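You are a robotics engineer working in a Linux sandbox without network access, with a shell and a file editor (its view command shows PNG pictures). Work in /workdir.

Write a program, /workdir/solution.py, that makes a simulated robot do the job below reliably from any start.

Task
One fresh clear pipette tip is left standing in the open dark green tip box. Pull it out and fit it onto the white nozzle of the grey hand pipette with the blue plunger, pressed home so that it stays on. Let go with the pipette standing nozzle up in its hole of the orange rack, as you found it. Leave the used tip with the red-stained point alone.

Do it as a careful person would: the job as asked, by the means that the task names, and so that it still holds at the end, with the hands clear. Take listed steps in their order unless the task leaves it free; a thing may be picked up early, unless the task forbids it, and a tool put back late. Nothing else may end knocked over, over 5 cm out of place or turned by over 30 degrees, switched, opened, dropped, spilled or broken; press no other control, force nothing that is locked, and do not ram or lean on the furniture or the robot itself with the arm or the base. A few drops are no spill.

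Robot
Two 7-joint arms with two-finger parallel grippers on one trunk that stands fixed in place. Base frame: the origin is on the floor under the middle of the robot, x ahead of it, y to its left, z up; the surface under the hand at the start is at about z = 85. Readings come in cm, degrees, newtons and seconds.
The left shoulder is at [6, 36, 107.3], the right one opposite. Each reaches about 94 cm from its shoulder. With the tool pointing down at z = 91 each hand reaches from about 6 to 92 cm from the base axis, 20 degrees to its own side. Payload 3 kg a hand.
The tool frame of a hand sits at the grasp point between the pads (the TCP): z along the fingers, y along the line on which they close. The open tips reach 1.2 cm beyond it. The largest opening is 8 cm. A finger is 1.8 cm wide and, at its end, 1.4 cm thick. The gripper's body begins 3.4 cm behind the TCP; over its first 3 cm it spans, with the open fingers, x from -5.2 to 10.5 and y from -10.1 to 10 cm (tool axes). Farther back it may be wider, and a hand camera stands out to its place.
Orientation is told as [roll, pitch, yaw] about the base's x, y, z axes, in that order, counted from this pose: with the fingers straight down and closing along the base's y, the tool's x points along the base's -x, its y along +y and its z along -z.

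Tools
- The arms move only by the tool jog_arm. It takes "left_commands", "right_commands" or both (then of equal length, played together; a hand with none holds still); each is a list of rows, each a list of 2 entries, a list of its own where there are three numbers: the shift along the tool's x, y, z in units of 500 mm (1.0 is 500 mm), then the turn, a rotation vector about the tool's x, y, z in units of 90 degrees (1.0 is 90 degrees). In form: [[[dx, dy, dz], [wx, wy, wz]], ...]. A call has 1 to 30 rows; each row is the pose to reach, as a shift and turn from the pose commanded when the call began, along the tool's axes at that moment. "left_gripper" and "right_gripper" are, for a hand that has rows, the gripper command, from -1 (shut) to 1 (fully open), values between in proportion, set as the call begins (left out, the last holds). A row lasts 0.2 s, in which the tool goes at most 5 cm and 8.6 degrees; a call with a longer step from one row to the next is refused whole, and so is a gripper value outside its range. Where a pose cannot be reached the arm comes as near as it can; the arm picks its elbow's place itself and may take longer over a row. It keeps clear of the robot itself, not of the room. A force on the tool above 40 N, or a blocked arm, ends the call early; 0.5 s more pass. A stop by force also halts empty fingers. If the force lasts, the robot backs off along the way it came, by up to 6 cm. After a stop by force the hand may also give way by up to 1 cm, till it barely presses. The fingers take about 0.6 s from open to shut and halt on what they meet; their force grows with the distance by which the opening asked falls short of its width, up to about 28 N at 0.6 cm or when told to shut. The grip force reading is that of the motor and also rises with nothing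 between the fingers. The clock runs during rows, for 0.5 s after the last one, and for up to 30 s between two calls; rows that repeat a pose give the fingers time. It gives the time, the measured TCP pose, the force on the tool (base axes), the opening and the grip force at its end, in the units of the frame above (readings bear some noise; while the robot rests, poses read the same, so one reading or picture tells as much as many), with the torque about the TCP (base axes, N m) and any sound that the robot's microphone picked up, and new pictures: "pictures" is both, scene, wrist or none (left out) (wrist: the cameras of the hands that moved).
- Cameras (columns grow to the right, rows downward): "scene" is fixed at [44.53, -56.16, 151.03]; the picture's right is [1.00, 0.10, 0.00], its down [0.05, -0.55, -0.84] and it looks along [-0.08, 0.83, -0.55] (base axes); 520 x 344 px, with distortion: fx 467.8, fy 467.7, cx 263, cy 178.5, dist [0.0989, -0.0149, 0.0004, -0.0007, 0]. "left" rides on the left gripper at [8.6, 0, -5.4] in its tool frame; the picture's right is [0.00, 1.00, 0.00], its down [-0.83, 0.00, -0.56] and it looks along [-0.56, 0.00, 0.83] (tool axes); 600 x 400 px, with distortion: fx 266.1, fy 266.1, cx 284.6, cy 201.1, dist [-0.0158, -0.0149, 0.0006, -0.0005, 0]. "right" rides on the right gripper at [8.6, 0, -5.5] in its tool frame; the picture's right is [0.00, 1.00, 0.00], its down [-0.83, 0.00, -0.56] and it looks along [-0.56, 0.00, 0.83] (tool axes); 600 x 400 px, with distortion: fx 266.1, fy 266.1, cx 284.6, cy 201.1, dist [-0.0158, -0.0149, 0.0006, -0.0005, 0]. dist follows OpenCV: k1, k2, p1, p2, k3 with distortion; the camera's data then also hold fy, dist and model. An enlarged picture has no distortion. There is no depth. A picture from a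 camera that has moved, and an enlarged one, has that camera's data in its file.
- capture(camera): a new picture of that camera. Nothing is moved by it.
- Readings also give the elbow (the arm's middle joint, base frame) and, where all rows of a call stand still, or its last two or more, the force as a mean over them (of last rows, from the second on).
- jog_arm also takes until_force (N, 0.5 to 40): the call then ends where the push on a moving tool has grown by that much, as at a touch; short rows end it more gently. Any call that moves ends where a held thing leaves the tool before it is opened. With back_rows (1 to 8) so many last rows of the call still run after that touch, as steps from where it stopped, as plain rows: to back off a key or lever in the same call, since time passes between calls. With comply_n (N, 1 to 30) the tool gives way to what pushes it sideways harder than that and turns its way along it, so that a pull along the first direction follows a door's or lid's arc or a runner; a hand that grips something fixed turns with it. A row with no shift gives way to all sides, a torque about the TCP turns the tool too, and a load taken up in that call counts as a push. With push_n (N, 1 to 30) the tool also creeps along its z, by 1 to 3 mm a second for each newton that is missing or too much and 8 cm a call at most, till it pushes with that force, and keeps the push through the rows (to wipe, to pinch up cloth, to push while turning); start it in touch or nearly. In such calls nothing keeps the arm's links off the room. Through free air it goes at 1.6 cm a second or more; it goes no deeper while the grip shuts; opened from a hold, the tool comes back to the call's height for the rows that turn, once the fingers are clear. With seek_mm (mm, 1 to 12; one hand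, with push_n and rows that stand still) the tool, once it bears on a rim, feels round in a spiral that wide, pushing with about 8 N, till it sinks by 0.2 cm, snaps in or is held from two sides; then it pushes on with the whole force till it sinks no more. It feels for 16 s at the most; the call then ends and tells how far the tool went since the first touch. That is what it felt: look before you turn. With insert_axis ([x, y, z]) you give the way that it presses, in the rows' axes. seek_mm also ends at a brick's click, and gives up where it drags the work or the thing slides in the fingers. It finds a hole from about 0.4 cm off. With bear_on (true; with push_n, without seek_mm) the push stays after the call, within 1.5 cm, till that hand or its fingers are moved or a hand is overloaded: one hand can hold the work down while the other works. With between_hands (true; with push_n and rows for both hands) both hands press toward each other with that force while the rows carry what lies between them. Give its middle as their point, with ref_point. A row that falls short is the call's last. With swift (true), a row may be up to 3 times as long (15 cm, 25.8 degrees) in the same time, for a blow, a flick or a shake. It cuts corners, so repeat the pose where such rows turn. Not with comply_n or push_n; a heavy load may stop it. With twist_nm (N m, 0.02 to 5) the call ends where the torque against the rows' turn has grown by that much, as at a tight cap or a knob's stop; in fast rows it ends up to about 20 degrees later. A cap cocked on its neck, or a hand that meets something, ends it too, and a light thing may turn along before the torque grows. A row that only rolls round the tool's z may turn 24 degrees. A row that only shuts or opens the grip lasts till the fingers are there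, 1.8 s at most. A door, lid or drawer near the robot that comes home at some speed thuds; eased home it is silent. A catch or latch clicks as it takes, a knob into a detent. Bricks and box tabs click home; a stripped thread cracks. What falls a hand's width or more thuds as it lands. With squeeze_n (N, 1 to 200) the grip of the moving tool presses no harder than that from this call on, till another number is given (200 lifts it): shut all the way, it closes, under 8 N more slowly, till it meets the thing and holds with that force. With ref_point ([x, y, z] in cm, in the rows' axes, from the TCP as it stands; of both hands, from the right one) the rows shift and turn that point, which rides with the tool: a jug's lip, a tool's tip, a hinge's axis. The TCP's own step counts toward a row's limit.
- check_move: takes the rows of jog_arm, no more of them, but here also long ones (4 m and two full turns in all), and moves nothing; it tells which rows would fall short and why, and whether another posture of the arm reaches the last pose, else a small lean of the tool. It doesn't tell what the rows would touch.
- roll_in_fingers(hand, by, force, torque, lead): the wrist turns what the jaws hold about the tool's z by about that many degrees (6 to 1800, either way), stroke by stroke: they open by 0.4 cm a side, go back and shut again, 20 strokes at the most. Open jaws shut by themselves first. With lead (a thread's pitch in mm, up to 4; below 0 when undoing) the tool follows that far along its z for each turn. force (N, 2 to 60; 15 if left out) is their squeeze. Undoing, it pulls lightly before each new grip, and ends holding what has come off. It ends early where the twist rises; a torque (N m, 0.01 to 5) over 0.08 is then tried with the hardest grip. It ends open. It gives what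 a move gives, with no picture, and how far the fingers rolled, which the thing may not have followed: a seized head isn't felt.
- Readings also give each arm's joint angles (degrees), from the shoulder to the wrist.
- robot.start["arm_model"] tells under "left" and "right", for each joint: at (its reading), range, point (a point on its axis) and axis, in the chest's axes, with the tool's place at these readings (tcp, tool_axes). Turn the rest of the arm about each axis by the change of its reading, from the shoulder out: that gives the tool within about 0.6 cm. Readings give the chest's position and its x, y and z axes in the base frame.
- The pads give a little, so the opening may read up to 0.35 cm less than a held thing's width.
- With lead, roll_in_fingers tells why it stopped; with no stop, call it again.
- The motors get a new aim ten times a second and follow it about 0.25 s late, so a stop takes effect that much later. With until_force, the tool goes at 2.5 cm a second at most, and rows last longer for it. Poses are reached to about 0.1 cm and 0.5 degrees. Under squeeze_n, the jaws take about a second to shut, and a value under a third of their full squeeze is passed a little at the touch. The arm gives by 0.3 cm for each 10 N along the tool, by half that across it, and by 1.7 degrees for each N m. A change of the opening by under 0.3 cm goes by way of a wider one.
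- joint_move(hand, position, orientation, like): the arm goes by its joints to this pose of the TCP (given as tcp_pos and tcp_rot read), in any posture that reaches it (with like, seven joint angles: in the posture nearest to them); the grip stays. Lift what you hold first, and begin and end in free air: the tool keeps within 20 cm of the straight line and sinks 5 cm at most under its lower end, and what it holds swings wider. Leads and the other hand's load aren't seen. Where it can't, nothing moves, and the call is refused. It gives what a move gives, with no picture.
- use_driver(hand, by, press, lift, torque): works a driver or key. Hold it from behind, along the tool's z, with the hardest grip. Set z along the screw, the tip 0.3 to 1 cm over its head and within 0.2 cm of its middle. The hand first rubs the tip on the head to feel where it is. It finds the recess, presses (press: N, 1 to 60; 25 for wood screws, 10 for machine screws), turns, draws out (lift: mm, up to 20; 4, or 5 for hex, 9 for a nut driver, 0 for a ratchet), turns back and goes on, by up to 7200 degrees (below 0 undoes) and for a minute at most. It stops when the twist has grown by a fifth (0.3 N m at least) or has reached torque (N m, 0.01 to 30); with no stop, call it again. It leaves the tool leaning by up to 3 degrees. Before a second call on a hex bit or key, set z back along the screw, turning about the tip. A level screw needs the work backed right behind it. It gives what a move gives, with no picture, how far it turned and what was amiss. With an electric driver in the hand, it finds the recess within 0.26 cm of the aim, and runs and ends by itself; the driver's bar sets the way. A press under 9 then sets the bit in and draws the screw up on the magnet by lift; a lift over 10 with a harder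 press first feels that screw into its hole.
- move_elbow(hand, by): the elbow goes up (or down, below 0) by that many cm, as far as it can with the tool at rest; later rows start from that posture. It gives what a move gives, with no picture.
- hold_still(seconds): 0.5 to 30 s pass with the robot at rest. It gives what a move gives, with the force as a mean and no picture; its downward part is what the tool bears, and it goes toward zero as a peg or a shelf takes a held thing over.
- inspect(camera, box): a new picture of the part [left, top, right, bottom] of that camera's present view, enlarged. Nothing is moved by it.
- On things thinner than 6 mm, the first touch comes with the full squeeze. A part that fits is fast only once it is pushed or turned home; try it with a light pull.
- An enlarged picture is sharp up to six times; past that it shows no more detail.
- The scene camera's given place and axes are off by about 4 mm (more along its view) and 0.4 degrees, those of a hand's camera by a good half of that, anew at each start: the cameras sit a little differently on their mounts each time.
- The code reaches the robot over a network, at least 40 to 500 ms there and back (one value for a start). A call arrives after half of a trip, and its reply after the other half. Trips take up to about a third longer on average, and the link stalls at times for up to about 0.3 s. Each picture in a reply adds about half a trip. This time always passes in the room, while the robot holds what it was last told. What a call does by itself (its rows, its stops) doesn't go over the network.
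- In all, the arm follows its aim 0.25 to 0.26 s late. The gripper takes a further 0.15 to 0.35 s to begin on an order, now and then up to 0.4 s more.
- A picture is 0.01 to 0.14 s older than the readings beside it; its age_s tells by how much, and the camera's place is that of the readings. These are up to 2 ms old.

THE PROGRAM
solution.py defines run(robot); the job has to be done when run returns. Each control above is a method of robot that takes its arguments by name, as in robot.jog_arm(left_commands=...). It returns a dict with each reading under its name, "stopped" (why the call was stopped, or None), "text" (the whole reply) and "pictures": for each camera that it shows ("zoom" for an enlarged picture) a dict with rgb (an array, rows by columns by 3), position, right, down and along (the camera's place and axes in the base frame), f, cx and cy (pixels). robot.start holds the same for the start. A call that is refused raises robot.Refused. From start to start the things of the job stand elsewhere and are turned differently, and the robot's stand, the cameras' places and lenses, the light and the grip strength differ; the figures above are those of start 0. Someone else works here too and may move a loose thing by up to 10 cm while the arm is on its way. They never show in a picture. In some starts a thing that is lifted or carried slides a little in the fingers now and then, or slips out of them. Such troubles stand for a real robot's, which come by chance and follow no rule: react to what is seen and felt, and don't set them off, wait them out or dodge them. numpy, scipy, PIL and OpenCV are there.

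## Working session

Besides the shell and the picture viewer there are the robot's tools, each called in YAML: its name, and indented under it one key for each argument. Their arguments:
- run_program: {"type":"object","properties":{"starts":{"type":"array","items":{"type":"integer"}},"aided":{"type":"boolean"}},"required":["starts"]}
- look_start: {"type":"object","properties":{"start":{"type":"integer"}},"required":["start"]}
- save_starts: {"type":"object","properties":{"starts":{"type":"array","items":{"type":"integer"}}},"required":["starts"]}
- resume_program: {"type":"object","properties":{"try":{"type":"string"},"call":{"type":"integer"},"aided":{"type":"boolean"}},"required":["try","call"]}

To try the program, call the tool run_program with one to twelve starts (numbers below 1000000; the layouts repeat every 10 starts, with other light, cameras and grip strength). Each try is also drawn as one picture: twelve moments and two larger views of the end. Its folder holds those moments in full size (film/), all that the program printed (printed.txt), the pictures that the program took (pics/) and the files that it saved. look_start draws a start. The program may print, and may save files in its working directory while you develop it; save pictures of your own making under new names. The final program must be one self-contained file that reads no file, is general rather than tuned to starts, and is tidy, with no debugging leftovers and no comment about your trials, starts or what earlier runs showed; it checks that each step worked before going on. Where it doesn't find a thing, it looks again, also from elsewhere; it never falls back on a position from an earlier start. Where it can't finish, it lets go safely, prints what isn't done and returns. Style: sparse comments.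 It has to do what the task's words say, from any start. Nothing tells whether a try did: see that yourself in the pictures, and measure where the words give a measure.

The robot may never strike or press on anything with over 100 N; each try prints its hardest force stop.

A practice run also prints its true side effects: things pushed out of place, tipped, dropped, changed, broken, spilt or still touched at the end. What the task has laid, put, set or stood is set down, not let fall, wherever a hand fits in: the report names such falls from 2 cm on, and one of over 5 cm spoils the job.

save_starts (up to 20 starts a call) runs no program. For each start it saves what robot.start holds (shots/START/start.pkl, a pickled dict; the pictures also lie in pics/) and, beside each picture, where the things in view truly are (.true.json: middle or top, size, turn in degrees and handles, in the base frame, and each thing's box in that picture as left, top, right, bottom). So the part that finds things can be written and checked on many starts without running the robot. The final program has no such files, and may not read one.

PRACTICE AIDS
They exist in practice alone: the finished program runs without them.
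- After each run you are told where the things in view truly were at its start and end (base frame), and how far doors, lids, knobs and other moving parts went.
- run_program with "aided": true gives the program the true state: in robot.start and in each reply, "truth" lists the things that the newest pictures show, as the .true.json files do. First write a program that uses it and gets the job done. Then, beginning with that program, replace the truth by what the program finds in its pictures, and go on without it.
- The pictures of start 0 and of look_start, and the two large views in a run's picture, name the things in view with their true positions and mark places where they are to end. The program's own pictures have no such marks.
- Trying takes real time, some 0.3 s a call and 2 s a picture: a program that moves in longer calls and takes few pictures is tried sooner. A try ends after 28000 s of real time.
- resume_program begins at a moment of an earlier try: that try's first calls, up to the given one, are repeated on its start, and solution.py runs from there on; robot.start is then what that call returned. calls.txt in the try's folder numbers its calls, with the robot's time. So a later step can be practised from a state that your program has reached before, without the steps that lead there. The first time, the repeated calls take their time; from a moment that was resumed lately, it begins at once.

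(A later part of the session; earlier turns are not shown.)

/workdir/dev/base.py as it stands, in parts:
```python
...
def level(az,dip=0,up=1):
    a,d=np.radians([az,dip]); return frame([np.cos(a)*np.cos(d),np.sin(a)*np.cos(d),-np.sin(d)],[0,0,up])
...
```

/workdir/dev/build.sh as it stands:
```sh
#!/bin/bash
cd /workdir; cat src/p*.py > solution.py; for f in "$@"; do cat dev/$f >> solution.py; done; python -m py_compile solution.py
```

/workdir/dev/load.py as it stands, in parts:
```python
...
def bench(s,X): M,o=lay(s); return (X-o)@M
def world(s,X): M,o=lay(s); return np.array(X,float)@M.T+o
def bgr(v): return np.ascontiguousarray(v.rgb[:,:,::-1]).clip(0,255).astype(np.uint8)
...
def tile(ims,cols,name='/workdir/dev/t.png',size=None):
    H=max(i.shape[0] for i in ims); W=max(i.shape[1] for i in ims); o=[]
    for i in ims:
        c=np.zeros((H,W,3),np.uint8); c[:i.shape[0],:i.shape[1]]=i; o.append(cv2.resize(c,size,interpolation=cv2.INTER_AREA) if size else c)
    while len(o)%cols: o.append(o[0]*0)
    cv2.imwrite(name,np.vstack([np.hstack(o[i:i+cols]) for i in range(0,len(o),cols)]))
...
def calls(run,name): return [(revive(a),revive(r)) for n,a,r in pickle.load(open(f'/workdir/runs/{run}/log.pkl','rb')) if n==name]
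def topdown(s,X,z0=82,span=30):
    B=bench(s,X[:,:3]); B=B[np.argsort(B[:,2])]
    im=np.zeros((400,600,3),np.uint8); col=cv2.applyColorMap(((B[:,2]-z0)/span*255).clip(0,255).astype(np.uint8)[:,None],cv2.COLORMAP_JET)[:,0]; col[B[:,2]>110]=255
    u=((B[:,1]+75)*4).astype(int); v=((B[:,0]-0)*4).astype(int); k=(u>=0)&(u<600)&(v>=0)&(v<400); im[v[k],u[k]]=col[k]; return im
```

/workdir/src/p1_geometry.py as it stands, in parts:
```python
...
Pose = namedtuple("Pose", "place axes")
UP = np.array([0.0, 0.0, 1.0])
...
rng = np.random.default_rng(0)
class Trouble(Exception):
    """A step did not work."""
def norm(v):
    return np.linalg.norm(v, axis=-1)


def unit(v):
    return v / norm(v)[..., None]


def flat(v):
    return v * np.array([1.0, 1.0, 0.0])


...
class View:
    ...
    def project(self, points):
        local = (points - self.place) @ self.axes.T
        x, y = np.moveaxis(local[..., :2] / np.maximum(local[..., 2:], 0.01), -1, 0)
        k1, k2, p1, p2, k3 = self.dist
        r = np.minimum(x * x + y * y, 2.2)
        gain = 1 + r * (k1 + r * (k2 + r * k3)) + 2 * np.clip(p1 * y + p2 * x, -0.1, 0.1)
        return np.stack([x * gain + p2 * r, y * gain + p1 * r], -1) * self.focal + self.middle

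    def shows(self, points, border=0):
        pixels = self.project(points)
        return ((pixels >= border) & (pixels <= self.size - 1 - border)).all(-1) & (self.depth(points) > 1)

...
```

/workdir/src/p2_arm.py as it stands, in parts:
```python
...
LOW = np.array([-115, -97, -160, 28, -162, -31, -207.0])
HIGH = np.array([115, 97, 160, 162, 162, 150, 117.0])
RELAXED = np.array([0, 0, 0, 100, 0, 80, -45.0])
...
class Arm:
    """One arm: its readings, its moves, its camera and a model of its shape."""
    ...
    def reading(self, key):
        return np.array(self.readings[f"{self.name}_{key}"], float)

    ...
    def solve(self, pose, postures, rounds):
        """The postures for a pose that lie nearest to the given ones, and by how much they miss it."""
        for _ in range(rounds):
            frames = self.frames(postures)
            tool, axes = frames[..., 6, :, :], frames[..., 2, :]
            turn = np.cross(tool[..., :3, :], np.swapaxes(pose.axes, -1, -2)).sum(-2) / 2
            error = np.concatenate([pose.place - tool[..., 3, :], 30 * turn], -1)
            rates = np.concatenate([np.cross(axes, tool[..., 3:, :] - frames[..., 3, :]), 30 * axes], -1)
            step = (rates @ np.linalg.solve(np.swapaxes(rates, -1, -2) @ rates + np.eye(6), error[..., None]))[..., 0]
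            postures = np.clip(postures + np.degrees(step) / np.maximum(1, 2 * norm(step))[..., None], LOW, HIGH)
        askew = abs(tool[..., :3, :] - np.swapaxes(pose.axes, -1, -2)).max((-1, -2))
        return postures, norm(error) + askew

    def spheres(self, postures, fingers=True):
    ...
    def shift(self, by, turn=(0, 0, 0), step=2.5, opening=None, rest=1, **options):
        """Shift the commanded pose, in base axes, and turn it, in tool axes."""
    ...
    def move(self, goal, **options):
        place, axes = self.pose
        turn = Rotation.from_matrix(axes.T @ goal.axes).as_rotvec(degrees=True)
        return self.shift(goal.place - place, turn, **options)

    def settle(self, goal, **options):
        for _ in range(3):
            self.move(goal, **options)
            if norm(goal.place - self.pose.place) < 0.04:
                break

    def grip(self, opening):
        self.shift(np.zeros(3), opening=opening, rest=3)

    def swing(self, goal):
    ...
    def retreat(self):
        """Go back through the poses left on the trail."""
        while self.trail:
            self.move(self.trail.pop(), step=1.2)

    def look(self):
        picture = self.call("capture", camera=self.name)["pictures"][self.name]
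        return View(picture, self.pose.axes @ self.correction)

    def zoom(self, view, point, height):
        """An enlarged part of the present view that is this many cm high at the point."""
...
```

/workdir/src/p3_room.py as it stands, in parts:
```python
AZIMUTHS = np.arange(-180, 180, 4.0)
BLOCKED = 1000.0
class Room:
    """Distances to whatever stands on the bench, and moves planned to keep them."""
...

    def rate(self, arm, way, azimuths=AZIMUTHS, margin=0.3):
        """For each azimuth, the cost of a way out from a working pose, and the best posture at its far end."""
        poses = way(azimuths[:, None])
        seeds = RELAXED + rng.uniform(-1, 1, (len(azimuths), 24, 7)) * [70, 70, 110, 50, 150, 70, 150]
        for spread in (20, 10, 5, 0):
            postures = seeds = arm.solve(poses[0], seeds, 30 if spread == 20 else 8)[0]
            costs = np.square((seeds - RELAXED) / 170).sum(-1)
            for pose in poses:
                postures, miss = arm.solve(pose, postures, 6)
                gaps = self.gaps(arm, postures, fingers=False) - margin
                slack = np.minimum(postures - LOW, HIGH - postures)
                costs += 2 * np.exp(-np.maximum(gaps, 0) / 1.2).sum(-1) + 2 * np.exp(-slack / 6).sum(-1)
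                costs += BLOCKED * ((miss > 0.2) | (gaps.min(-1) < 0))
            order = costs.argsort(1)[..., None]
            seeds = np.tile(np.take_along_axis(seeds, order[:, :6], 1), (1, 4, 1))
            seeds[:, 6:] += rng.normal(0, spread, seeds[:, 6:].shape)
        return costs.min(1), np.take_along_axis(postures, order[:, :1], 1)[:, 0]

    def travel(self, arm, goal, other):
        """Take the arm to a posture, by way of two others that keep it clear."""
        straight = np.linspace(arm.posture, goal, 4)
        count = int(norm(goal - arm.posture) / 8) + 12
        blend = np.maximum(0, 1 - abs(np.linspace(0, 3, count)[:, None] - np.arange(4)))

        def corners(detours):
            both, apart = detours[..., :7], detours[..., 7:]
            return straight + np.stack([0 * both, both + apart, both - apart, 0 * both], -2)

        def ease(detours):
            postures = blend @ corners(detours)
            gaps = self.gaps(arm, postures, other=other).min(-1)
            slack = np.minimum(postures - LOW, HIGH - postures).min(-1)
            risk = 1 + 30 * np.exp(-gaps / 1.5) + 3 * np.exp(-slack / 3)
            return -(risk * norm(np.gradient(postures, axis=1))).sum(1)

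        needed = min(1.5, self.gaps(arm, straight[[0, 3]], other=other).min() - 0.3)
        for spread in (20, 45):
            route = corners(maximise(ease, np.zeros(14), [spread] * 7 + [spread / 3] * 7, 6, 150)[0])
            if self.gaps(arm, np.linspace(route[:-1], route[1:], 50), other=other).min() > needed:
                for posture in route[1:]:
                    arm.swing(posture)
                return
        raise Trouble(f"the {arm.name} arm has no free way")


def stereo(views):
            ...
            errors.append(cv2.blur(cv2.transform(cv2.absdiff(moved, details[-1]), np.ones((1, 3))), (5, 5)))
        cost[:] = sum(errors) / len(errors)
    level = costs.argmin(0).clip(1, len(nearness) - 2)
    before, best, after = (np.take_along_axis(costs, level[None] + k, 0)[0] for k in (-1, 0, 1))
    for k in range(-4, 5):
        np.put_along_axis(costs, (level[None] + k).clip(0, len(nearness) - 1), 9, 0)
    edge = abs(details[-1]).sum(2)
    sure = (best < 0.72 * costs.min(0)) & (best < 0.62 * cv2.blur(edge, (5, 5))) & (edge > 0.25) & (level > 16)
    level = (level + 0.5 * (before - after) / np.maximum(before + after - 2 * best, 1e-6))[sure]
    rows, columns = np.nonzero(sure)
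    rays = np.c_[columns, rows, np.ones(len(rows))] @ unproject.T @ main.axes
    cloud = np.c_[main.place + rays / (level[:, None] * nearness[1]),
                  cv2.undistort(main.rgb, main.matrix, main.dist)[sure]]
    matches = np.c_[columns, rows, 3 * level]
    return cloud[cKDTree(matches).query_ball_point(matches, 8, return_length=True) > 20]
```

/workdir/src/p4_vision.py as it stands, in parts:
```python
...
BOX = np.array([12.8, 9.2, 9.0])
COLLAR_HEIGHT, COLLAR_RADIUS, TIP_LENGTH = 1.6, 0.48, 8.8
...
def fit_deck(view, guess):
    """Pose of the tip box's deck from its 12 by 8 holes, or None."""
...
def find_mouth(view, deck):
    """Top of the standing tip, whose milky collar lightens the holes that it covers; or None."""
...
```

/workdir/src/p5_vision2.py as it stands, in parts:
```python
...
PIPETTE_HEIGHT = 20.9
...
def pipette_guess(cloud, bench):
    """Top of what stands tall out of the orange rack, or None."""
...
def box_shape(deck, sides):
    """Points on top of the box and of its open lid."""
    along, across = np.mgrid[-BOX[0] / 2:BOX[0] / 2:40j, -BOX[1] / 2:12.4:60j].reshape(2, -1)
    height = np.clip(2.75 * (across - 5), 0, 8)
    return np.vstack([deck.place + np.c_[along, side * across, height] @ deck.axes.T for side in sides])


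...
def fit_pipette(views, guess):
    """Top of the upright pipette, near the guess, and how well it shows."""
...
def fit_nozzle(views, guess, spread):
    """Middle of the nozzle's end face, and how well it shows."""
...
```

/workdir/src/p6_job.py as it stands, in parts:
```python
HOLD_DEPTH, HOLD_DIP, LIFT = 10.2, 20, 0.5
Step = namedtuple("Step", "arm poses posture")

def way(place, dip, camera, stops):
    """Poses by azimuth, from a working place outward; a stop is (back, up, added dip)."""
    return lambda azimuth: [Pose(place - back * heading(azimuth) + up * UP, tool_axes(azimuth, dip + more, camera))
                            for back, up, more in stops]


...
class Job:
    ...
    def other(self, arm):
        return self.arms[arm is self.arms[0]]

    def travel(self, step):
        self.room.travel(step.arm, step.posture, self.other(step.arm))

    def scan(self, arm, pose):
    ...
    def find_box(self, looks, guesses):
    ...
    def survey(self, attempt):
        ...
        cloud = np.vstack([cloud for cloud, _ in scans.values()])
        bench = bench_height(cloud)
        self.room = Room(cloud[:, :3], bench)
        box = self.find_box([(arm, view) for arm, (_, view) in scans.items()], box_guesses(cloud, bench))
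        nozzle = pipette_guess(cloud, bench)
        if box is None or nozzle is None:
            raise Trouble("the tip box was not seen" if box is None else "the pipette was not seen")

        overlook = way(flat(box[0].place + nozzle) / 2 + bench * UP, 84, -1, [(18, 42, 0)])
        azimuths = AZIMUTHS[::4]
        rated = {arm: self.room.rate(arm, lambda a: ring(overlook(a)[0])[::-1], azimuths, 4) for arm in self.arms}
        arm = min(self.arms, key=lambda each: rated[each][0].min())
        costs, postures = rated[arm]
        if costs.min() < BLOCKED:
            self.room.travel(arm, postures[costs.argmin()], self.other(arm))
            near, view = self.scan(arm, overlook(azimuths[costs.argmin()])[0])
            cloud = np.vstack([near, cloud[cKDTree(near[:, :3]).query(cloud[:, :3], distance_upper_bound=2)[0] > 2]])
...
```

View /workdir/dev/t.png

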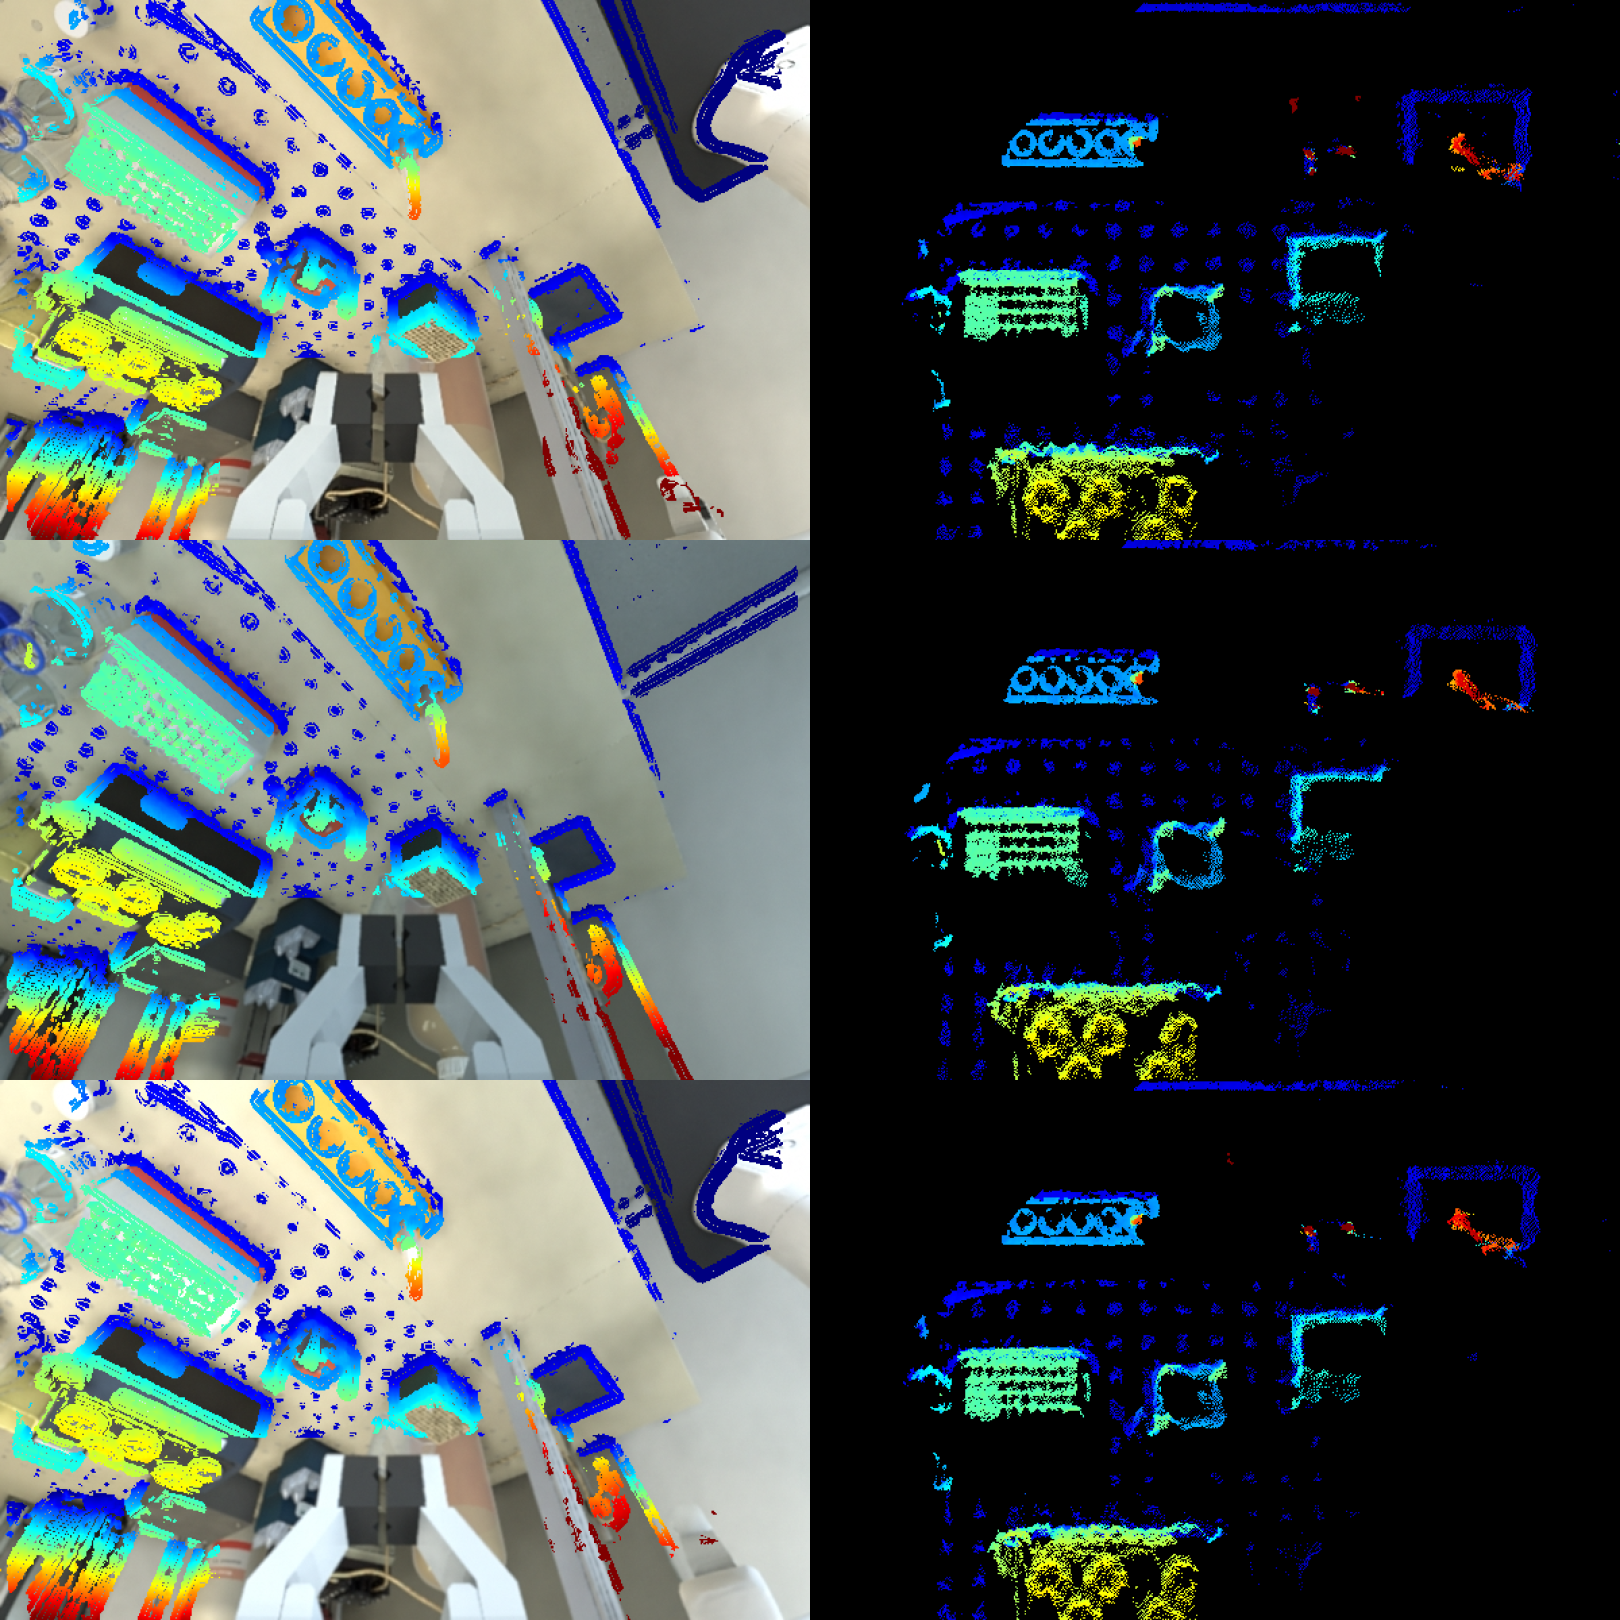

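```bash
cd /workdir; cat > dev/t_map.py <<'EOF'
exec(open('/workdir/dev/load.py').read())
ims=[]
for run in sys.argv[1:]:
    s=int(run.split('start')[1]); C=calls(run,'stereo')
    for (a,X) in C[-2:]:
        v=a[0][-1]; im=bgr(v); u=v.project(X[:,:3]).round().astype(int).clip(0,v.size-1)
        im[u[:,1],u[:,0]]=cv2.applyColorMap(((X[:,2]-82)/30*255).clip(0,255).astype(np.uint8)[:,None],cv2.COLORMAP_JET)[:,0]; ims.append(im)
    R=calls(run,'room__init__'); ims+=[topdown(s,R[-1][0][1])]
tile(ims,3)
EOF
rm dev/t.png; python dev/t_map.py 011_start3 011_start5
```

```text
(no output)
```

View /workdir/dev/t.png

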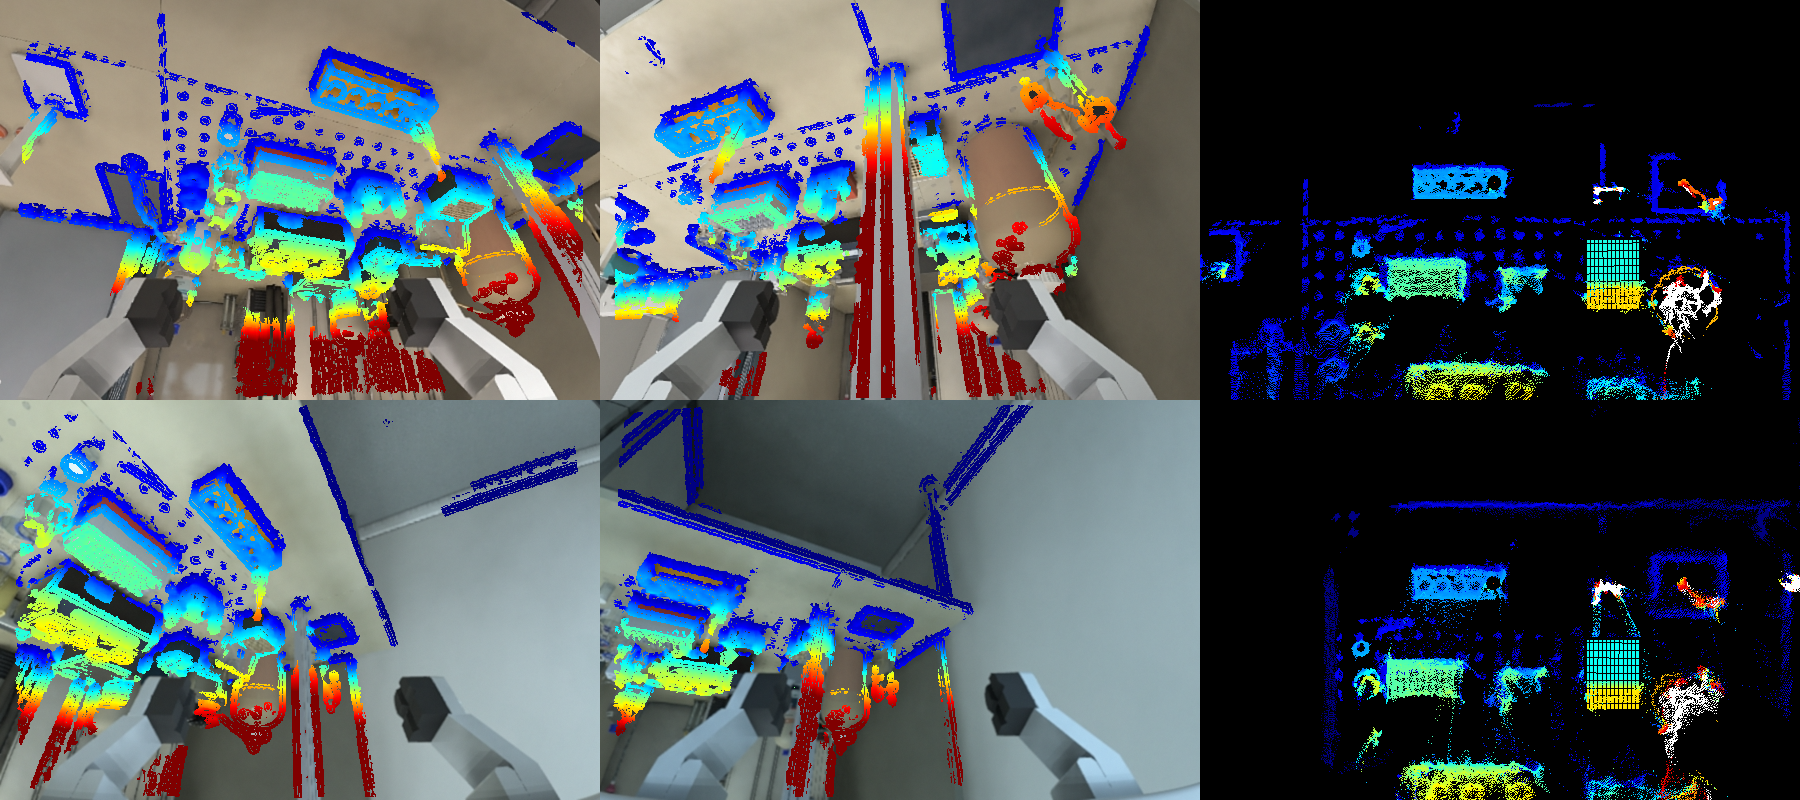

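```bash
cd /workdir; sed -i 's/tool, axes = frames\[..., 6, :, :\], frames\[..., 2, :\]$/tool, axes = frames[..., 6, :, :], frames[..., 2, :] * self.signs[:, None]/' src/p2_arm.py
cat >> dev/load.py <<'EOF'
OB={'post':([47.3,24.2,85],[50.3,30,200]),'red':([68,1.2,85],[80.2,11.6,90]),'prong':([69.2,10.4,85],[70.7,11.6,95.4]),'prong2':([69.2,1.2,85],[80,4.2,95.4]),'vial':([65.5,-28,85],[74.7,-9.2,97.3]),
'lid':([69.3,21.7,90],[77,34.6,96]),'lid2':([70.4,21.7,90],[77,34.6,99]),'lid3':([71.6,21.7,90],[77,34.6,102]),'pip':([45,-2.6,85],[47,-.6,97.3]),'noz':([45.6,-2,85],[46.4,-1.2,105.9]),'rack':([42.4,-21,85],[49.6,1,90.5]),'table':([28,-200,0],[200,200,85]),'bottle':([68,-45,85],[85,-29,100])}
def trueclear(s,arm,q,skip=(),n=3):
    C,r=arm.spheres(np.array(q,float),False); C=bench(s,C); res=[]
    for k,(lo,hi) in OB.items():
        if k not in skip: res.append((round(float((norm(np.maximum(0,np.maximum(np.array(lo)-C,C-np.array(hi))))-r).min()),1),k))
    return sorted(res)[:n]
def arms(s):
    st=pickle.load(open(f'/workdir/shots/{s%20}/start.pkl','rb')); return [Arm(None,h,st) for h in('right','left')]
EOF
cat > dev/t_plan.py <<'EOF'
exec(open('/workdir/dev/load.py').read())
for run in sys.argv[1:]:
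    s=int(run.split('start')[1]); R=calls(run,'room__init__'); room=Room(*R[-1][0][1:]); A=arms(s); off=45*(s%10 in(2,5,8))
    M=world(s,[62.22,22.98,95.6]); N=world(s,[46,-1.6,105.9])
    for name,w,skip in (('take',way(M,25,-1,[(0,0,0),(0,4,0),(0,11,0),(10,13,20)]),()),('fit',way(N,-25,1,[(0,-.7,0),(0,3,0),(7,3,0)]),('noz','pip')),('hold',way(N-10.2*UP,20,-1,[(0,0,0),(6,0,0),(9,7,0)]),('noz','pip')),('look',way((M+N)*[.5,.5,0]+85*UP,84,-1,[(18,42,0)]),())):
        for a in A:
            t=time.time(); c,q=room.rate(a,w); i=c.argmin(); p=q[i]
            for pose in w(AZIMUTHS[i])[::-1]: p=a.solve(pose,p,10)[0]
            print(s,name,a.name,f'{time.time()-t:.1f}s',AZIMUTHS[i]+off,round(c[i],1),p.round().astype(int).tolist(),trueclear(s,a,p,skip) if c[i]<1000 else '')
            if c[i]<1000 and name!='look': print('     ',' '.join(f'{z+off:.0f}:{k:.1f}' for z,k in list(zip(AZIMUTHS,c))[::1 if name=='take' else 3] if k<1000))
EOF
python dev/t_plan.py 011_start3 011_start5
```

```text
3 take right 0.9s 80.0 9.6 [21, 48, 32, 84, 83, 19, -120] [(2.2, 'prong'), (2.8, 'table'), (2.9, 'lid2')]
      68:13.9 72:11.4 76:10.2 80:9.6 84:9.7
3 take left 0.9s 72.0 13.9 [-88, -58, 108, 118, -13, 52, 107] [(2.0, 'post'), (2.4, 'pip'), (2.5, 'prong')]
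      68:15.5 72:13.9 76:14.1 80:15.0 84:16.9
3 fit right 0.7s 116.0 4.6 [-5, 27, 22, 125, 89, 109, 33] [(2.9, 'rack'), (5.1, 'vial'), (5.2, 'table')]
      -72:6.1 -60:5.4 -48:5.3 -36:5.3 -24:5.2 -12:5.3 0:5.7 12:6.1 24:6.9 36:10.2 72:7.9 108:6.2 120:5.9
3 fit left 0.7s 52.0 3.6 [78, 37, -13, 106, -79, 121, -43] [(5.0, 'rack'), (5.2, 'table'), (14.8, 'vial')]
      -72:10.4 -48:9.8 -36:8.2 -24:6.9 -12:6.0 0:5.2 12:4.6 24:4.2 36:3.8 48:3.6 60:3.8 72:6.1
3 hold right 0.6s -32.0 4.6 [-43, -74, 100, 136, 4, 33, 93] [(1.9, 'rack'), (2.1, 'table'), (12.7, 'post')]
      -72:6.3 -60:5.2 -48:4.9 -36:4.6 -24:4.6 -12:5.3 0:5.2 12:5.5 24:9.9 144:9.9 168:10.2
3 hold left 0.7s 16.0 4.5 [-42, -73, 100, 141, 1, 15, 91] [(2.1, 'table'), (2.4, 'rack'), (18.8, 'post')]
      -156:9.9 -144:7.4 -132:5.2 -72:9.1 -60:7.0 -24:6.0 -12:5.0 0:6.0 12:4.6 24:4.6 36:5.7
3 look right 0.4s 80.0 0.0 [16, -7, 14, 98, 6, 85, -50] [(24.8, 'noz'), (26.1, 'post'), (33.1, 'pip')]
3 look left 0.4s -12.0 0.2 [3, -40, 22, 124, 13, 87, 9] [(7.9, 'post'), (27.6, 'noz'), (34.9, 'table')]
5 take right 0.9s 85.0 8.8 [-1, 66, 20, 50, 61, 22, -92] [(2.2, 'lid2'), (2.2, 'prong'), (2.4, 'lid3')]
      69:16.4 73:12.6 77:10.4 81:9.2 85:8.8 89:9.0 93:9.9 97:12.0
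5 take left 1.0s -47.0 4006.6 [-2, 90, -12, 28, 81, 125, -80] 
5 fit right 0.8s -47.0 4.1 [49, 52, -27, 86, -73, 116, -55] [(5.2, 'table'), (6.9, 'rack'), (11.1, 'post')]
      -63:5.2 -51:4.1 -39:4.1 -27:4.2 -15:4.2 -3:4.3 9:4.5 21:4.8 33:5.4 45:6.4 57:6.7 69:9.3
5 fit left 0.8s -47.0 4.5 [17, 69, 40, 58, 99, 62, 40] [(5.2, 'table'), (6.9, 'rack'), (11.8, 'post')]
      -51:4.5 -39:4.5 -27:4.6 -15:4.8 -3:5.3 9:5.5 21:4.9 33:4.6 45:4.5 57:5.4
5 hold right 0.7s 1.0 4.7 [-87, -73, 102, 132, -2, 8, 90] [(2.1, 'table'), (2.7, 'rack'), (16.6, 'post')]
      -51:5.4 -39:5.1 -27:5.2 -15:5.1 -3:5.1 9:4.9 21:5.1 33:6.9 165:11.1
5 hold left 0.7s -43.0 3.8 [17, 65, 44, 65, 51, 26, -105] [(1.9, 'rack'), (2.1, 'table'), (11.5, 'post')]
      -63:5.7 -51:3.9 -39:3.8 -27:4.1 -15:4.4 -3:5.2 9:5.4 21:5.2 33:6.0
5 look right 0.4s 81.0 0.0 [0, 7, 0, 82, 3, 86, -36] [(24.8, 'noz'), (26.2, 'post'), (30.3, 'table')]
5 look left 0.4s 45.0 1000.8 [14, 57, 78, 43, -47, 74, -207] 
```

```bash
cd /workdir; python - <<'EOF'
s=open('src/p3_room.py').read()
a=s.index('    def rate(self'); b=s.index('    def travel(self')
s=s[:a]+'''    def rate(self, arm, way, azimuths=AZIMUTHS, margin=0.3):
        """For each azimuth, the cost of a way out from a working pose, and the best postures along it."""
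        poses = way(azimuths[:, None])
        seeds = RELAXED + rng.uniform(-1, 1, (len(azimuths), 48, 7)) * [70, 70, 110, 50, 150, 70, 150]
        for spread in (20, 12, 8, 4, 0):
            postures = [arm.solve(poses[0], seeds, 30 if spread == 20 else 8)[0]]
            costs = np.square((postures[0] - RELAXED) / 170).sum(-1)
            for pose in poses:
                posture, miss = arm.solve(pose, postures[-1], 6)
                postures.append(posture)
                gaps = self.gaps(arm, posture, fingers=False) - margin
                slack = np.minimum(posture - LOW, HIGH - posture)
                costs += 2 * np.exp(-gaps / 1.2).sum(-1) + 2 * np.exp(-slack / 6).sum(-1) + 10 * miss
                costs += BLOCKED * ((miss > 0.2) | (gaps.min(-1) < 0))
            best = np.take_along_axis(np.stack(postures[1:], 2), costs.argsort(1)[:, :8, None, None], 1)
            seeds = np.concatenate([np.roll(best[:, :, 0], k, 0) for k in (0, 0, 0, 1, -1)], 1)
            seeds[:, 8:] += rng.normal(0, spread, seeds[:, 8:].shape)
        return costs.min(1), best[:, 0]

'''+s[b:]
open('src/p3_room.py','w').write(s)
EOF
cat > dev/t_plan.py <<'EOF'
exec(open('/workdir/dev/load.py').read())
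for run in sys.argv[1:]:
    s=int(run.split('start')[1]); R=calls(run,'room__init__'); room=Room(*R[-1][0][1:]); A=arms(s); off=45*(s%10 in(2,5,8))
    M=world(s,[62.22,22.98,95.6]); N=world(s,[46,-1.6,105.9])
    for name,w,a,rg in (('fit',way(N,-25,1,[(0,-.7,0),(0,3,0),(5,3,0)]),A[0],(60,140)),('hold',way(N-10.2*UP,20,-1,[(0,0,0),(5,0,0),(6,7,0)]),A[1],(-100,-30))):
        t=time.time(); c,q=room.rate(a,w); print(s,name,time.time()-t)
        for z,k,p in zip(AZIMUTHS+off,c,q):
            if rg[0]<=z<=rg[1] and k<1000: print('  ',z,round(k,1),p[0].round().astype(int).tolist(),room.gaps(a,p,False).min(1),trueclear(s,a,p,('noz','pip'),2))
EOF
python dev/t_plan.py 011_start3 011_start5
```

```text
3 fit 1.6158809661865234
   60.0 5.7 [-60, 69, 81, 148, 123, 54, -30] [1.57 1.57 6.55] [(3.7, 'rack'), (5.2, 'table')]
   64.0 5.7 [-60, 69, 81, 147, 119, 51, -24] [1.61 1.61 6.58] [(2.9, 'rack'), (5.2, 'table')]
   68.0 6.1 [-60, 68, 82, 146, 114, 50, -18] [1.65 1.65 6.19] [(1.9, 'rack'), (5.2, 'table')]
   72.0 7.1 [-60, 65, 81, 146, 110, 51, -11] [0.79 1.67 5.52] [(1.1, 'rack'), (5.2, 'table')]
   108.0 6.2 [-10, 24, 27, 131, 94, 104, 29] [0.72 1.9  5.78] [(1.1, 'rack'), (5.2, 'table')]
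   112.0 5.1 [-9, 26, 26, 128, 91, 105, 31] [1.46 1.91 4.4 ] [(1.9, 'rack'), (4.7, 'vial')]
   116.0 4.4 [-9, 28, 26, 125, 88, 107, 33] [1.4  1.92 2.74] [(2.9, 'rack'), (3.0, 'vial')]
   120.0 4.9 [-9, 30, 26, 122, 84, 108, 35] [1.34 1.94 1.21] [(1.3, 'vial'), (3.7, 'rack')]
3 hold 1.6202492713928223
   -80.0 14.7 [-63, -50, 95, 146, 136, 87, -126] [0.69 0.54 0.65] [(1.2, 'post'), (2.1, 'table')]
   -76.0 8.0 [-62, -37, 97, 146, 134, 74, -132] [1.4  2.22 2.42] [(2.1, 'table'), (2.9, 'post')]
   -72.0 6.5 [-62, -28, 98, 146, 135, 64, -137] [1.39 2.22 3.53] [(2.1, 'table'), (3.3, 'rack')]
   -68.0 6.2 [22, 5, 16, 142, 136, 43, -157] [1.37 2.03 3.81] [(2.1, 'table'), (2.5, 'post')]
   -64.0 6.0 [29, 4, 10, 143, 143, 41, -160] [1.35 2.22 4.32] [(2.1, 'table'), (2.8, 'rack')]
   -60.0 6.3 [33, 4, 7, 143, 150, 39, -163] [1.32 2.22 5.08] [(2.1, 'table'), (2.6, 'rack')]
   -56.0 7.4 [30, 4, 11, 143, 157, 38, -167] [1.29 2.22 6.02] [(2.1, 'table'), (2.4, 'rack')]
   -52.0 9.3 [-52, -30, 97, 145, 160, 46, -139] [1.32 2.22 6.81] [(2.1, 'table'), (2.2, 'rack')]
   -32.0 8.8 [26, 4, 19, 143, -159, 38, -193] [1.33 2.22 7.59] [(1.9, 'rack'), (2.1, 'table')]
5 fit 1.6509251594543457
   61.0 6.3 [-73, 57, 74, 137, 142, 70, -34] [1.26 1.26 6.25] [(3.5, 'rack'), (5.2, 'table')]
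   65.0 6.4 [-73, 56, 74, 136, 138, 67, -30] [1.28 1.28 6.27] [(2.7, 'rack'), (5.2, 'table')]
   69.0 7.0 [-73, 53, 73, 136, 135, 66, -24] [1.3  1.3  6.29] [(1.7, 'rack'), (5.2, 'table')]
   73.0 7.9 [-72, 50, 72, 135, 132, 66, -17] [0.7  1.31 5.75] [(1.0, 'rack'), (5.2, 'table')]
   113.0 8.4 [-33, 30, 24, 120, 105, 97, 30] [0.92 1.51 0.53] [(2.2, 'rack'), (4.3, 'vial')]
5 hold 1.7288835048675537
   -63.0 5.3 [21, 81, 50, 35, 23, 58, -93] [1.55 2.22 4.26] [(2.1, 'table'), (2.8, 'rack')]
   -59.0 4.2 [21, 72, 39, 47, 40, 51, -99] [1.67 2.22 5.  ] [(2.1, 'table'), (2.5, 'rack')]
   -55.0 4.0 [20, 69, 38, 53, 45, 45, -101] [1.73 2.22 5.88] [(2.1, 'table'), (2.3, 'rack')]
   -51.0 3.9 [19, 67, 40, 58, 47, 38, -103] [1.7  2.22 6.88] [(2.1, 'table'), (2.2, 'rack')]
   -47.0 3.9 [18, 66, 42, 62, 49, 32, -104] [1.69 2.22 7.63] [(2.0, 'rack'), (2.1, 'table')]
   -43.0 3.9 [17, 65, 44, 65, 50, 26, -105] [1.62 2.22 7.93] [(1.9, 'rack'), (2.1, 'table')]
   -39.0 3.9 [16, 65, 47, 67, 51, 19, -105] [1.53 2.22 7.92] [(1.9, 'rack'), (2.1, 'table')]
   -35.0 4.0 [15, 66, 51, 69, 51, 13, -106] [1.38 2.22 7.91] [(1.9, 'rack'), (2.1, 'table')]
   -31.0 4.1 [16, 66, 51, 69, 57, 9, -110] [1.19 2.2  7.9 ] [(1.9, 'rack'), (2.1, 'table')]
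```

```bash
cd /workdir; python - <<'EOF'
s=open('src/p3_room.py').read()
s=s.replace("def rate(self, arm, way, azimuths=AZIMUTHS, margin=0.3):","def rate(self, arm, way, other=None, margin=0.3):").replace("way(azimuths[:, None])","way(AZIMUTHS[:, None])").replace("len(azimuths)","len(AZIMUTHS)").replace("self.gaps(arm, posture, fingers=False) - margin","self.gaps(arm, posture, False, other) - margin")
s=s.replace('''    level = (level + 0.5 * (before - after) / np.maximum(before + after - 2 * best, 1e-6))[sure]
''','''    level = level + 0.5 * (before - after) / np.maximum(before + after - 2 * best, 1e-6)
    sure &= ndimage.morphological_gradient(level, 3) < 0.025 * level
''').replace("(level[:, None] * nearness[1])","(level[sure, None] * nearness[1])").replace("3 * level]","4 * level[sure]]")
open('src/p3_room.py','w').write(s)

s=open('src/p6_job.py').read()
a=s.index("        overlook = way(")
s=s[:a]+'''        middle = flat(box[0].place + nozzle) / 2 + bench * UP
        overlook = way(middle, 84, -1, [(18, 42, 0)])
        cost, step = min((self.best_step(arm, overlook, 10) for arm in self.arms), key=lambda option: option[0])
        if cost < BLOCKED:
            home = step.arm.posture
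            self.travel(step)
            near, view = self.scan(step.arm, step.poses[0])
            seen_again = view.shows(cloud[:, :3], 40) & (norm(flat(cloud[:, :3] - middle)) < 35)
            cloud = np.vstack([near, cloud[~seen_again]])
            box = self.find_box([(step.arm, view)], [box[0].place])
            nozzle = pipette_guess(cloud, bench)
            self.room.travel(step.arm, home, self.other(step.arm))
            if box is None or nozzle is None:
                raise Trouble("the tip box or the pipette is no longer where it was seen")
        self.deck, sides, self.mouth = box
        self.nozzle, self.bench = nozzle, bench
        points = cloud[:, :3]
        known = (abs((points - self.deck.place) @ self.deck.axes) < BOX / 2 + 1)[:, :2].all(1)
        known |= (norm(flat(points - nozzle)) < 2.5) & (points[:, 2] > bench + 6.5)
        self.room = Room(np.vstack([points[~known], box_shape(self.deck, sides), nozzle]), bench)

    def best_step(self, arm, route, margin=0.3):
        costs, postures = self.room.rate(arm, route, self.other(arm), margin)
        return costs.min(), Step(arm, route(AZIMUTHS[costs.argmin()]), postures[costs.argmin()])

    def best_pair(self, arm, dip):
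        """Fitting and holding from opposite sides, so that the holding hand is a dark ground for the nozzle."""
        holder = self.other(arm)
        fit = way(self.nozzle, -dip, 1, [(0, -0.5, 0), (2, 0, 0), (0, 2.5, 0), (4, 12, 0)])
        hold = way(self.nozzle - HOLD_DEPTH * UP, HOLD_DIP, -1, [(0.2, 0, 0), (5, 0, 0), (6, 7, 0)])
        (fit_costs, fits), (hold_costs, holds) = self.room.rate(arm, fit), self.room.rate(holder, hold)
        costs = fit_costs[:, None] + hold_costs + np.square(((AZIMUTHS[:, None] - AZIMUTHS) % 360 - 180) / 8)
        (first, first_radii), (second, second_radii) = arm.spheres(fits[:, 0]), holder.spheres(holds[:, 0])
        for i, j in zip(*np.unravel_index(np.argsort(costs, None)[:200], costs.shape)):
            if (norm(first[i, :, None] - second[j]) - first_radii[:, None] - second_radii).min() > 1:
                return costs[i, j], Step(arm, fit(AZIMUTHS[i]), fits[i]), Step(holder, hold(AZIMUTHS[j]), holds[j])
        return BLOCKED, None, None

    def plan(self):
        if self.mouth is None:
            raise Trouble("no tip was seen in the box")
        for dip in (25, 35, 45):
            options = []
            for arm in self.arms:
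                cost, taking = self.best_step(arm, way(self.mouth, dip, -1, [(0, 0, 0), (0, 4, 0), (0, 11, 0), (10, 13, 45 - dip)]))
                if cost < BLOCKED:
                    more, fitting, holding = self.best_pair(arm, dip)
                    options.append((cost + more, taking, fitting, holding))
            options = sorted((option for option in options if option[0] < BLOCKED), key=lambda option: option[0])
            if options:
                _, self.taking, self.fitting, self.holding = options[0]
                return
        raise Trouble("the arms have no room to take the tip and fit it")

    def take_tip(self):
        arm, poses, postures = self.taking
        self.travel(self.taking)
        view = arm.zoom(arm.look(), self.deck.place, 11)
        deck = fit_deck(view, self.deck.place)
        mouth = find_mouth(view, deck) if deck else None
        if mouth is None or norm(mouth - self.mouth) > 1.2:
            raise Trouble("the tip is no longer where it was seen")
        self.bench = deck.place[2] - BOX[2]
        grasp, above, out, _ = (Pose(pose.place + mouth - self.mouth, pose.axes) for pose in poses)
        arm.grip(3.5)
        arm.swing(postures[2])
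        arm.trail = [out]
        arm.move(above, step=1.5)
        arm.move(Pose(grasp.place + 1.8 * UP, grasp.axes), step=1)
        if arm.move(grasp, step=0.4, until_force=6)["stopped"]:
            raise Trouble("the hand met something on its way to the tip")
        arm.grip(0)
        if abs(arm.opening - 0.85) > 0.25:
            arm.grip(3.5)
            raise Trouble("the fingers did not close on the collar")
        place, axes = arm.pose
        self.held = ((mouth - place) @ axes * [1, 0, 1], unit(-UP @ axes * [1, 0, 1]))
        arm.load = self.held[0] + np.outer(np.linspace(2, TIP_LENGTH, 5), self.held[1])
        arm.shift(2 * UP, step=0.5)
        arm.retreat()
        self.check_held(arm)

    def check_held(self, arm):
        if arm.opening < 0.4:
            raise Trouble("the tip slipped out of the fingers")

    def hold_pipette(self):
        arm, (grasp, near, far), _ = self.holding
        self.travel(self.holding)
        arm.trail = [far]
        views = [arm.look()]
        arm.move(near, step=1.5, opening=6, rest=2)
        views.append(arm.look())
        top, quality = fit_pipette(views, flat(self.nozzle) + (self.bench + PIPETTE_HEIGHT) * UP)
        if quality < 0.8 or norm(top - self.nozzle) > 1.5:
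            raise Trouble("the pipette is no longer where it was seen")
        grasp, near = (Pose(pose.place + top - self.nozzle, pose.axes) for pose in (grasp, near))
        arm.trail.append(near)
        arm.move(near)
        arm.settle(grasp, step=1)
        arm.grip(0)
        if abs(arm.opening - 2) > 0.35:
            arm.grip(6)
            raise Trouble("the fingers did not close on the barrel")
        self.standing = arm.pose
        arm.shift(LIFT * UP, step=0.25)
        self.nozzle = top + arm.pose.place - self.standing.place

    def fit_tip(self):
        arm, (_, back, above, far), _ = self.fitting
        holder = self.holding.arm
        arm.trail = [far]
        arm.move(Pose(self.nozzle + 4 * UP, above.axes), step=2)
        for gap, spread in ((1.7, 0.4), (0.8, 0.08)):
            arm.settle(Pose(self.nozzle + gap * UP - above.axes @ self.held[0], above.axes), step=0.7, rest=2)
            view = arm.look()
            arm.zoom(view, arm.pose.place + 4.2 * UP, 11)
            view = arm.zoom(view, self.nozzle + (gap / 2 - 0.1) * UP, gap + 2.2)
            self.nozzle, quality = fit_nozzle([view], self.nozzle, [spread] * 3)
        arm.settle(Pose(self.nozzle + 0.3 * UP - above.axes @ self.held[0], above.axes), step=0.3, rest=3)
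        snapped = False
        for _ in range(20):
            snapped |= "snap" in arm.shift(-0.15 * UP, step=0.08, rest=3)["text"]
            if arm.reading("force")[2] > (9 if snapped else 14):
                break
        for _ in range(20):
            arm.shift(0.1 * UP, step=0.08, rest=3)
            if arm.reading("force")[2] < 1:
                break
        arm.grip(5)
        arm.move(Pose(arm.pose.place + flat(back.place - above.place), back.axes), step=0.7)
        arm.zoom(arm.look(), self.nozzle + 3 * UP, 12)
        arm.retreat()
        holder.move(self.standing, step=0.1)
        holder.grip(6)
        holder.retreat()
        holder.zoom(holder.look(), self.nozzle + 3 * UP, 12)


def run(robot):
    job = Job(robot)
    job.survey(0)
    job.plan()
    job.take_tip()
    job.travel(job.fitting)
    job.check_held(job.fitting.arm)
    job.hold_pipette()
    job.fit_tip()
'''
s=s.replace('"arm poses posture"','"arm poses postures"').replace("step.posture, self.other","step.postures[-1], self.other")
open('src/p6_job.py','w').write(s)
EOF
bash dev/build.sh dbg.py
```

```text
(no output)
```

run_program:
  starts: [1,5]
  aided: true

```text
start 1: the program ran to its end; ended at 104 s after 64 calls; force stops 0; side effects: tip box tip6 is still touched; picture: runs/012_start1/film.png
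truly, at the start (base frame, cm): hand pipette middle [46.0, -1.6, 96.7], turned -90.0 degrees; glass vial middle [67.0, -22.9, 94.3], turned -101.0 degrees; glass vial middle [67.0, -14.8, 94.3], turned -86.0 degrees; glass vial middle [67.0, -24.5, 94.3], turned -64.0 degrees; glass vial middle [67.0, -26.1, 94.3], turned -77.0 degrees; glass vial middle [67.0, -11.6, 94.3], turned -110.0 degrees; vial rack middle [70.1, -18.5, 93.0], turned -90.0 degrees; sample pot cap middle [61.9, -34.6, 90.1], turned -90.0 degrees; glass bottle middle [71.4, -32.7, 92.1], turned -86.0 degrees; used pipette tip middle [56.7, -25.7, 85.3], turned -160.0 degrees; sample pot middle [61.9, -34.6, 87.7], turned -90.0 degrees; tube rack middle [46.0, -10.0, 87.7], turned -90.0 degrees; fresh pipette tip middle [62.2, 23.0, 91.2], turned -90.0 degrees
truly, at the end (base frame, cm): hand pipette middle [46.0, -1.6, 96.7], turned -90.0 degrees; fresh pipette tip middle [55.4, -3.4, 123.0], turned -94.0 degrees; vial rack middle [70.1, -18.5, 93.0], turned -90.0 degrees; tube rack middle [46.0, -10.0, 87.7], turned -90.0 degrees; used pipette tip middle [56.7, -25.7, 85.3], turned -160.0 degrees; tip box lid middle [73.4, 28.1, 96.7], turned to 110.1 degrees (shut 0.0, open 115.0); sample pot cap middle [61.9, -34.6, 90.1], turned -90.0 degrees; glass bottle middle [71.4, -32.7, 92.1], turned -86.0 degrees; culture dish middle [98.5, -6.6, 100.3], turned -90.0 degrees
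truly, parts that move: tip box lid turns from 0 (shut) to 115 (open) degrees: 110 at the start, 110 to 110.1 on the way, 110.1 at the end; shaker table slides from -3 (shut) to 3 (open) mm: 0 at the start, 0 to 0 on the way, 0 at the end; shaker dial turns from 0 (shut) to 140 (open) degrees: 0 at the start, 0 to 0 on the way, 0 at the end; pump switch turns from 0 (shut) to 24 (open) degrees: -0 at the start, -0 to -0 on the way, -0 at the end; pump speed dial turns from 0 (shut) to 180 (open) degrees: 120 at the start, 120 to 120 on the way, 120 at the end
ne 327, in travel
    arm.swing(posture)
    ~~~~~~~~~^^^^^^^^^
  File "solution.py", line 237, in swing
    self.call("joint_move", hand=self.name, position=tool[3].tolist(), orientation=angles.tolist(),
    ~~~~~~~~~^^^^^^^^^^^^^^^^^^^^^^^^^^^^^^^^^^^^^^^^^^^^^^^^^^^^^^^^^^^^^^^^^^^^^^^^^^^^^^^^^^^^^^
              like=posture.tolist())
              ^^^^^^^^^^^^^^^^^^^^^^
  File "solution.py", line 200, in call
    raise Trouble(f"a call for the {self.name} arm was refused: {refusal}") from None
<run_path>.Trouble: a call for the right arm was refused: it found no way there; nothing moved

start 5: the program ran to its end; ended at 194 s after 123 calls; force stops 0; side effects: none; picture: runs/012_start5/film.png
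truly, at the start (base frame, cm): hand pipette middle [66.8, -26.6, 96.7], turned -135.0 degrees; glass vial middle [67.7, -55.3, 94.3], turned -133.0 degrees; tube rack middle [60.8, -32.5, 87.7], turned -135.0 degrees; glass vial middle [68.9, -54.2, 94.3], turned -120.0 degrees; glass vial middle [66.6, -56.5, 94.3], turned -146.0 degrees; glass vial middle [65.4, -57.6, 94.3], turned -109.0 degrees; glass vial middle [64.3, -58.8, 94.3], turned -122.0 degrees; glass vial middle [71.5, -54.5, 94.3], turned -154.0 degrees; sample pot cap middle [54.7, -61.1, 90.1], turned -135.0 degrees; glass vial middle [71.8, -57.1, 94.3], turned -114.0 degrees; vial rack middle [71.8, -55.6, 93.0], turned -135.0 degrees; used pipette tip middle [57.3, -51.2, 85.3], turned 155.0 degrees
truly, at the end (base frame, cm): hand pipette middle [66.7, -26.5, 96.7], turned -135.0 degrees; fresh pipette tip middle [66.7, -26.4, 109.6], turned -106.0 degrees; pipette plunger middle [66.7, -26.5, 85.7], slid to -0.0 (shut 0.0, open 1.4); tube rack middle [60.8, -32.5, 87.7], turned -135.0 degrees; glass vial middle [74.6, -48.5, 94.3], turned -155.0 degrees; glass vial middle [76.0, -49.9, 94.3], turned -152.0 degrees; glass vial middle [72.3, -50.8, 94.3], turned -131.0 degrees; glass vial middle [71.2, -51.9, 94.3], turned -144.0 degrees; glass vial middle [77.5, -51.4, 94.3], turned -149.0 degrees; glass vial middle [68.9, -54.2, 94.3], turned -120.0 degrees; tip box middle [101.0, -18.7, 89.5], turned -135.0 degrees; vial rack middle [71.8, -55.6, 93.0], turned -135.0 degrees; tip box lid middle [107.3, -24.9, 96.7], turned to 110.0 degrees (shut 0.0, open 115.0); sample pot cap middle [54.7, -61.1, 90.1], turned -135.0 degrees; sample pot middle [54.7, -61.1, 87.7], turned -135.0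 degrees
truly, parts that move: pipette plunger slides from 0 (shut) to 14 (open) mm: -0 at the start, -0 to -0 on the way, -0 at the end; tip box lid turns from 0 (shut) to 115 (open) degrees: 110 at the start, 110 to 110 on the way, 110 at the end; shaker table slides from -3 (shut) to 3 (open) mm: 0 at the start, 0 to 0 on the way, 0 at the end; pump switch turns from 0 (shut) to 24 (open) degrees: -0 at the start, -0 to -0 on the way, -0 at the end
```

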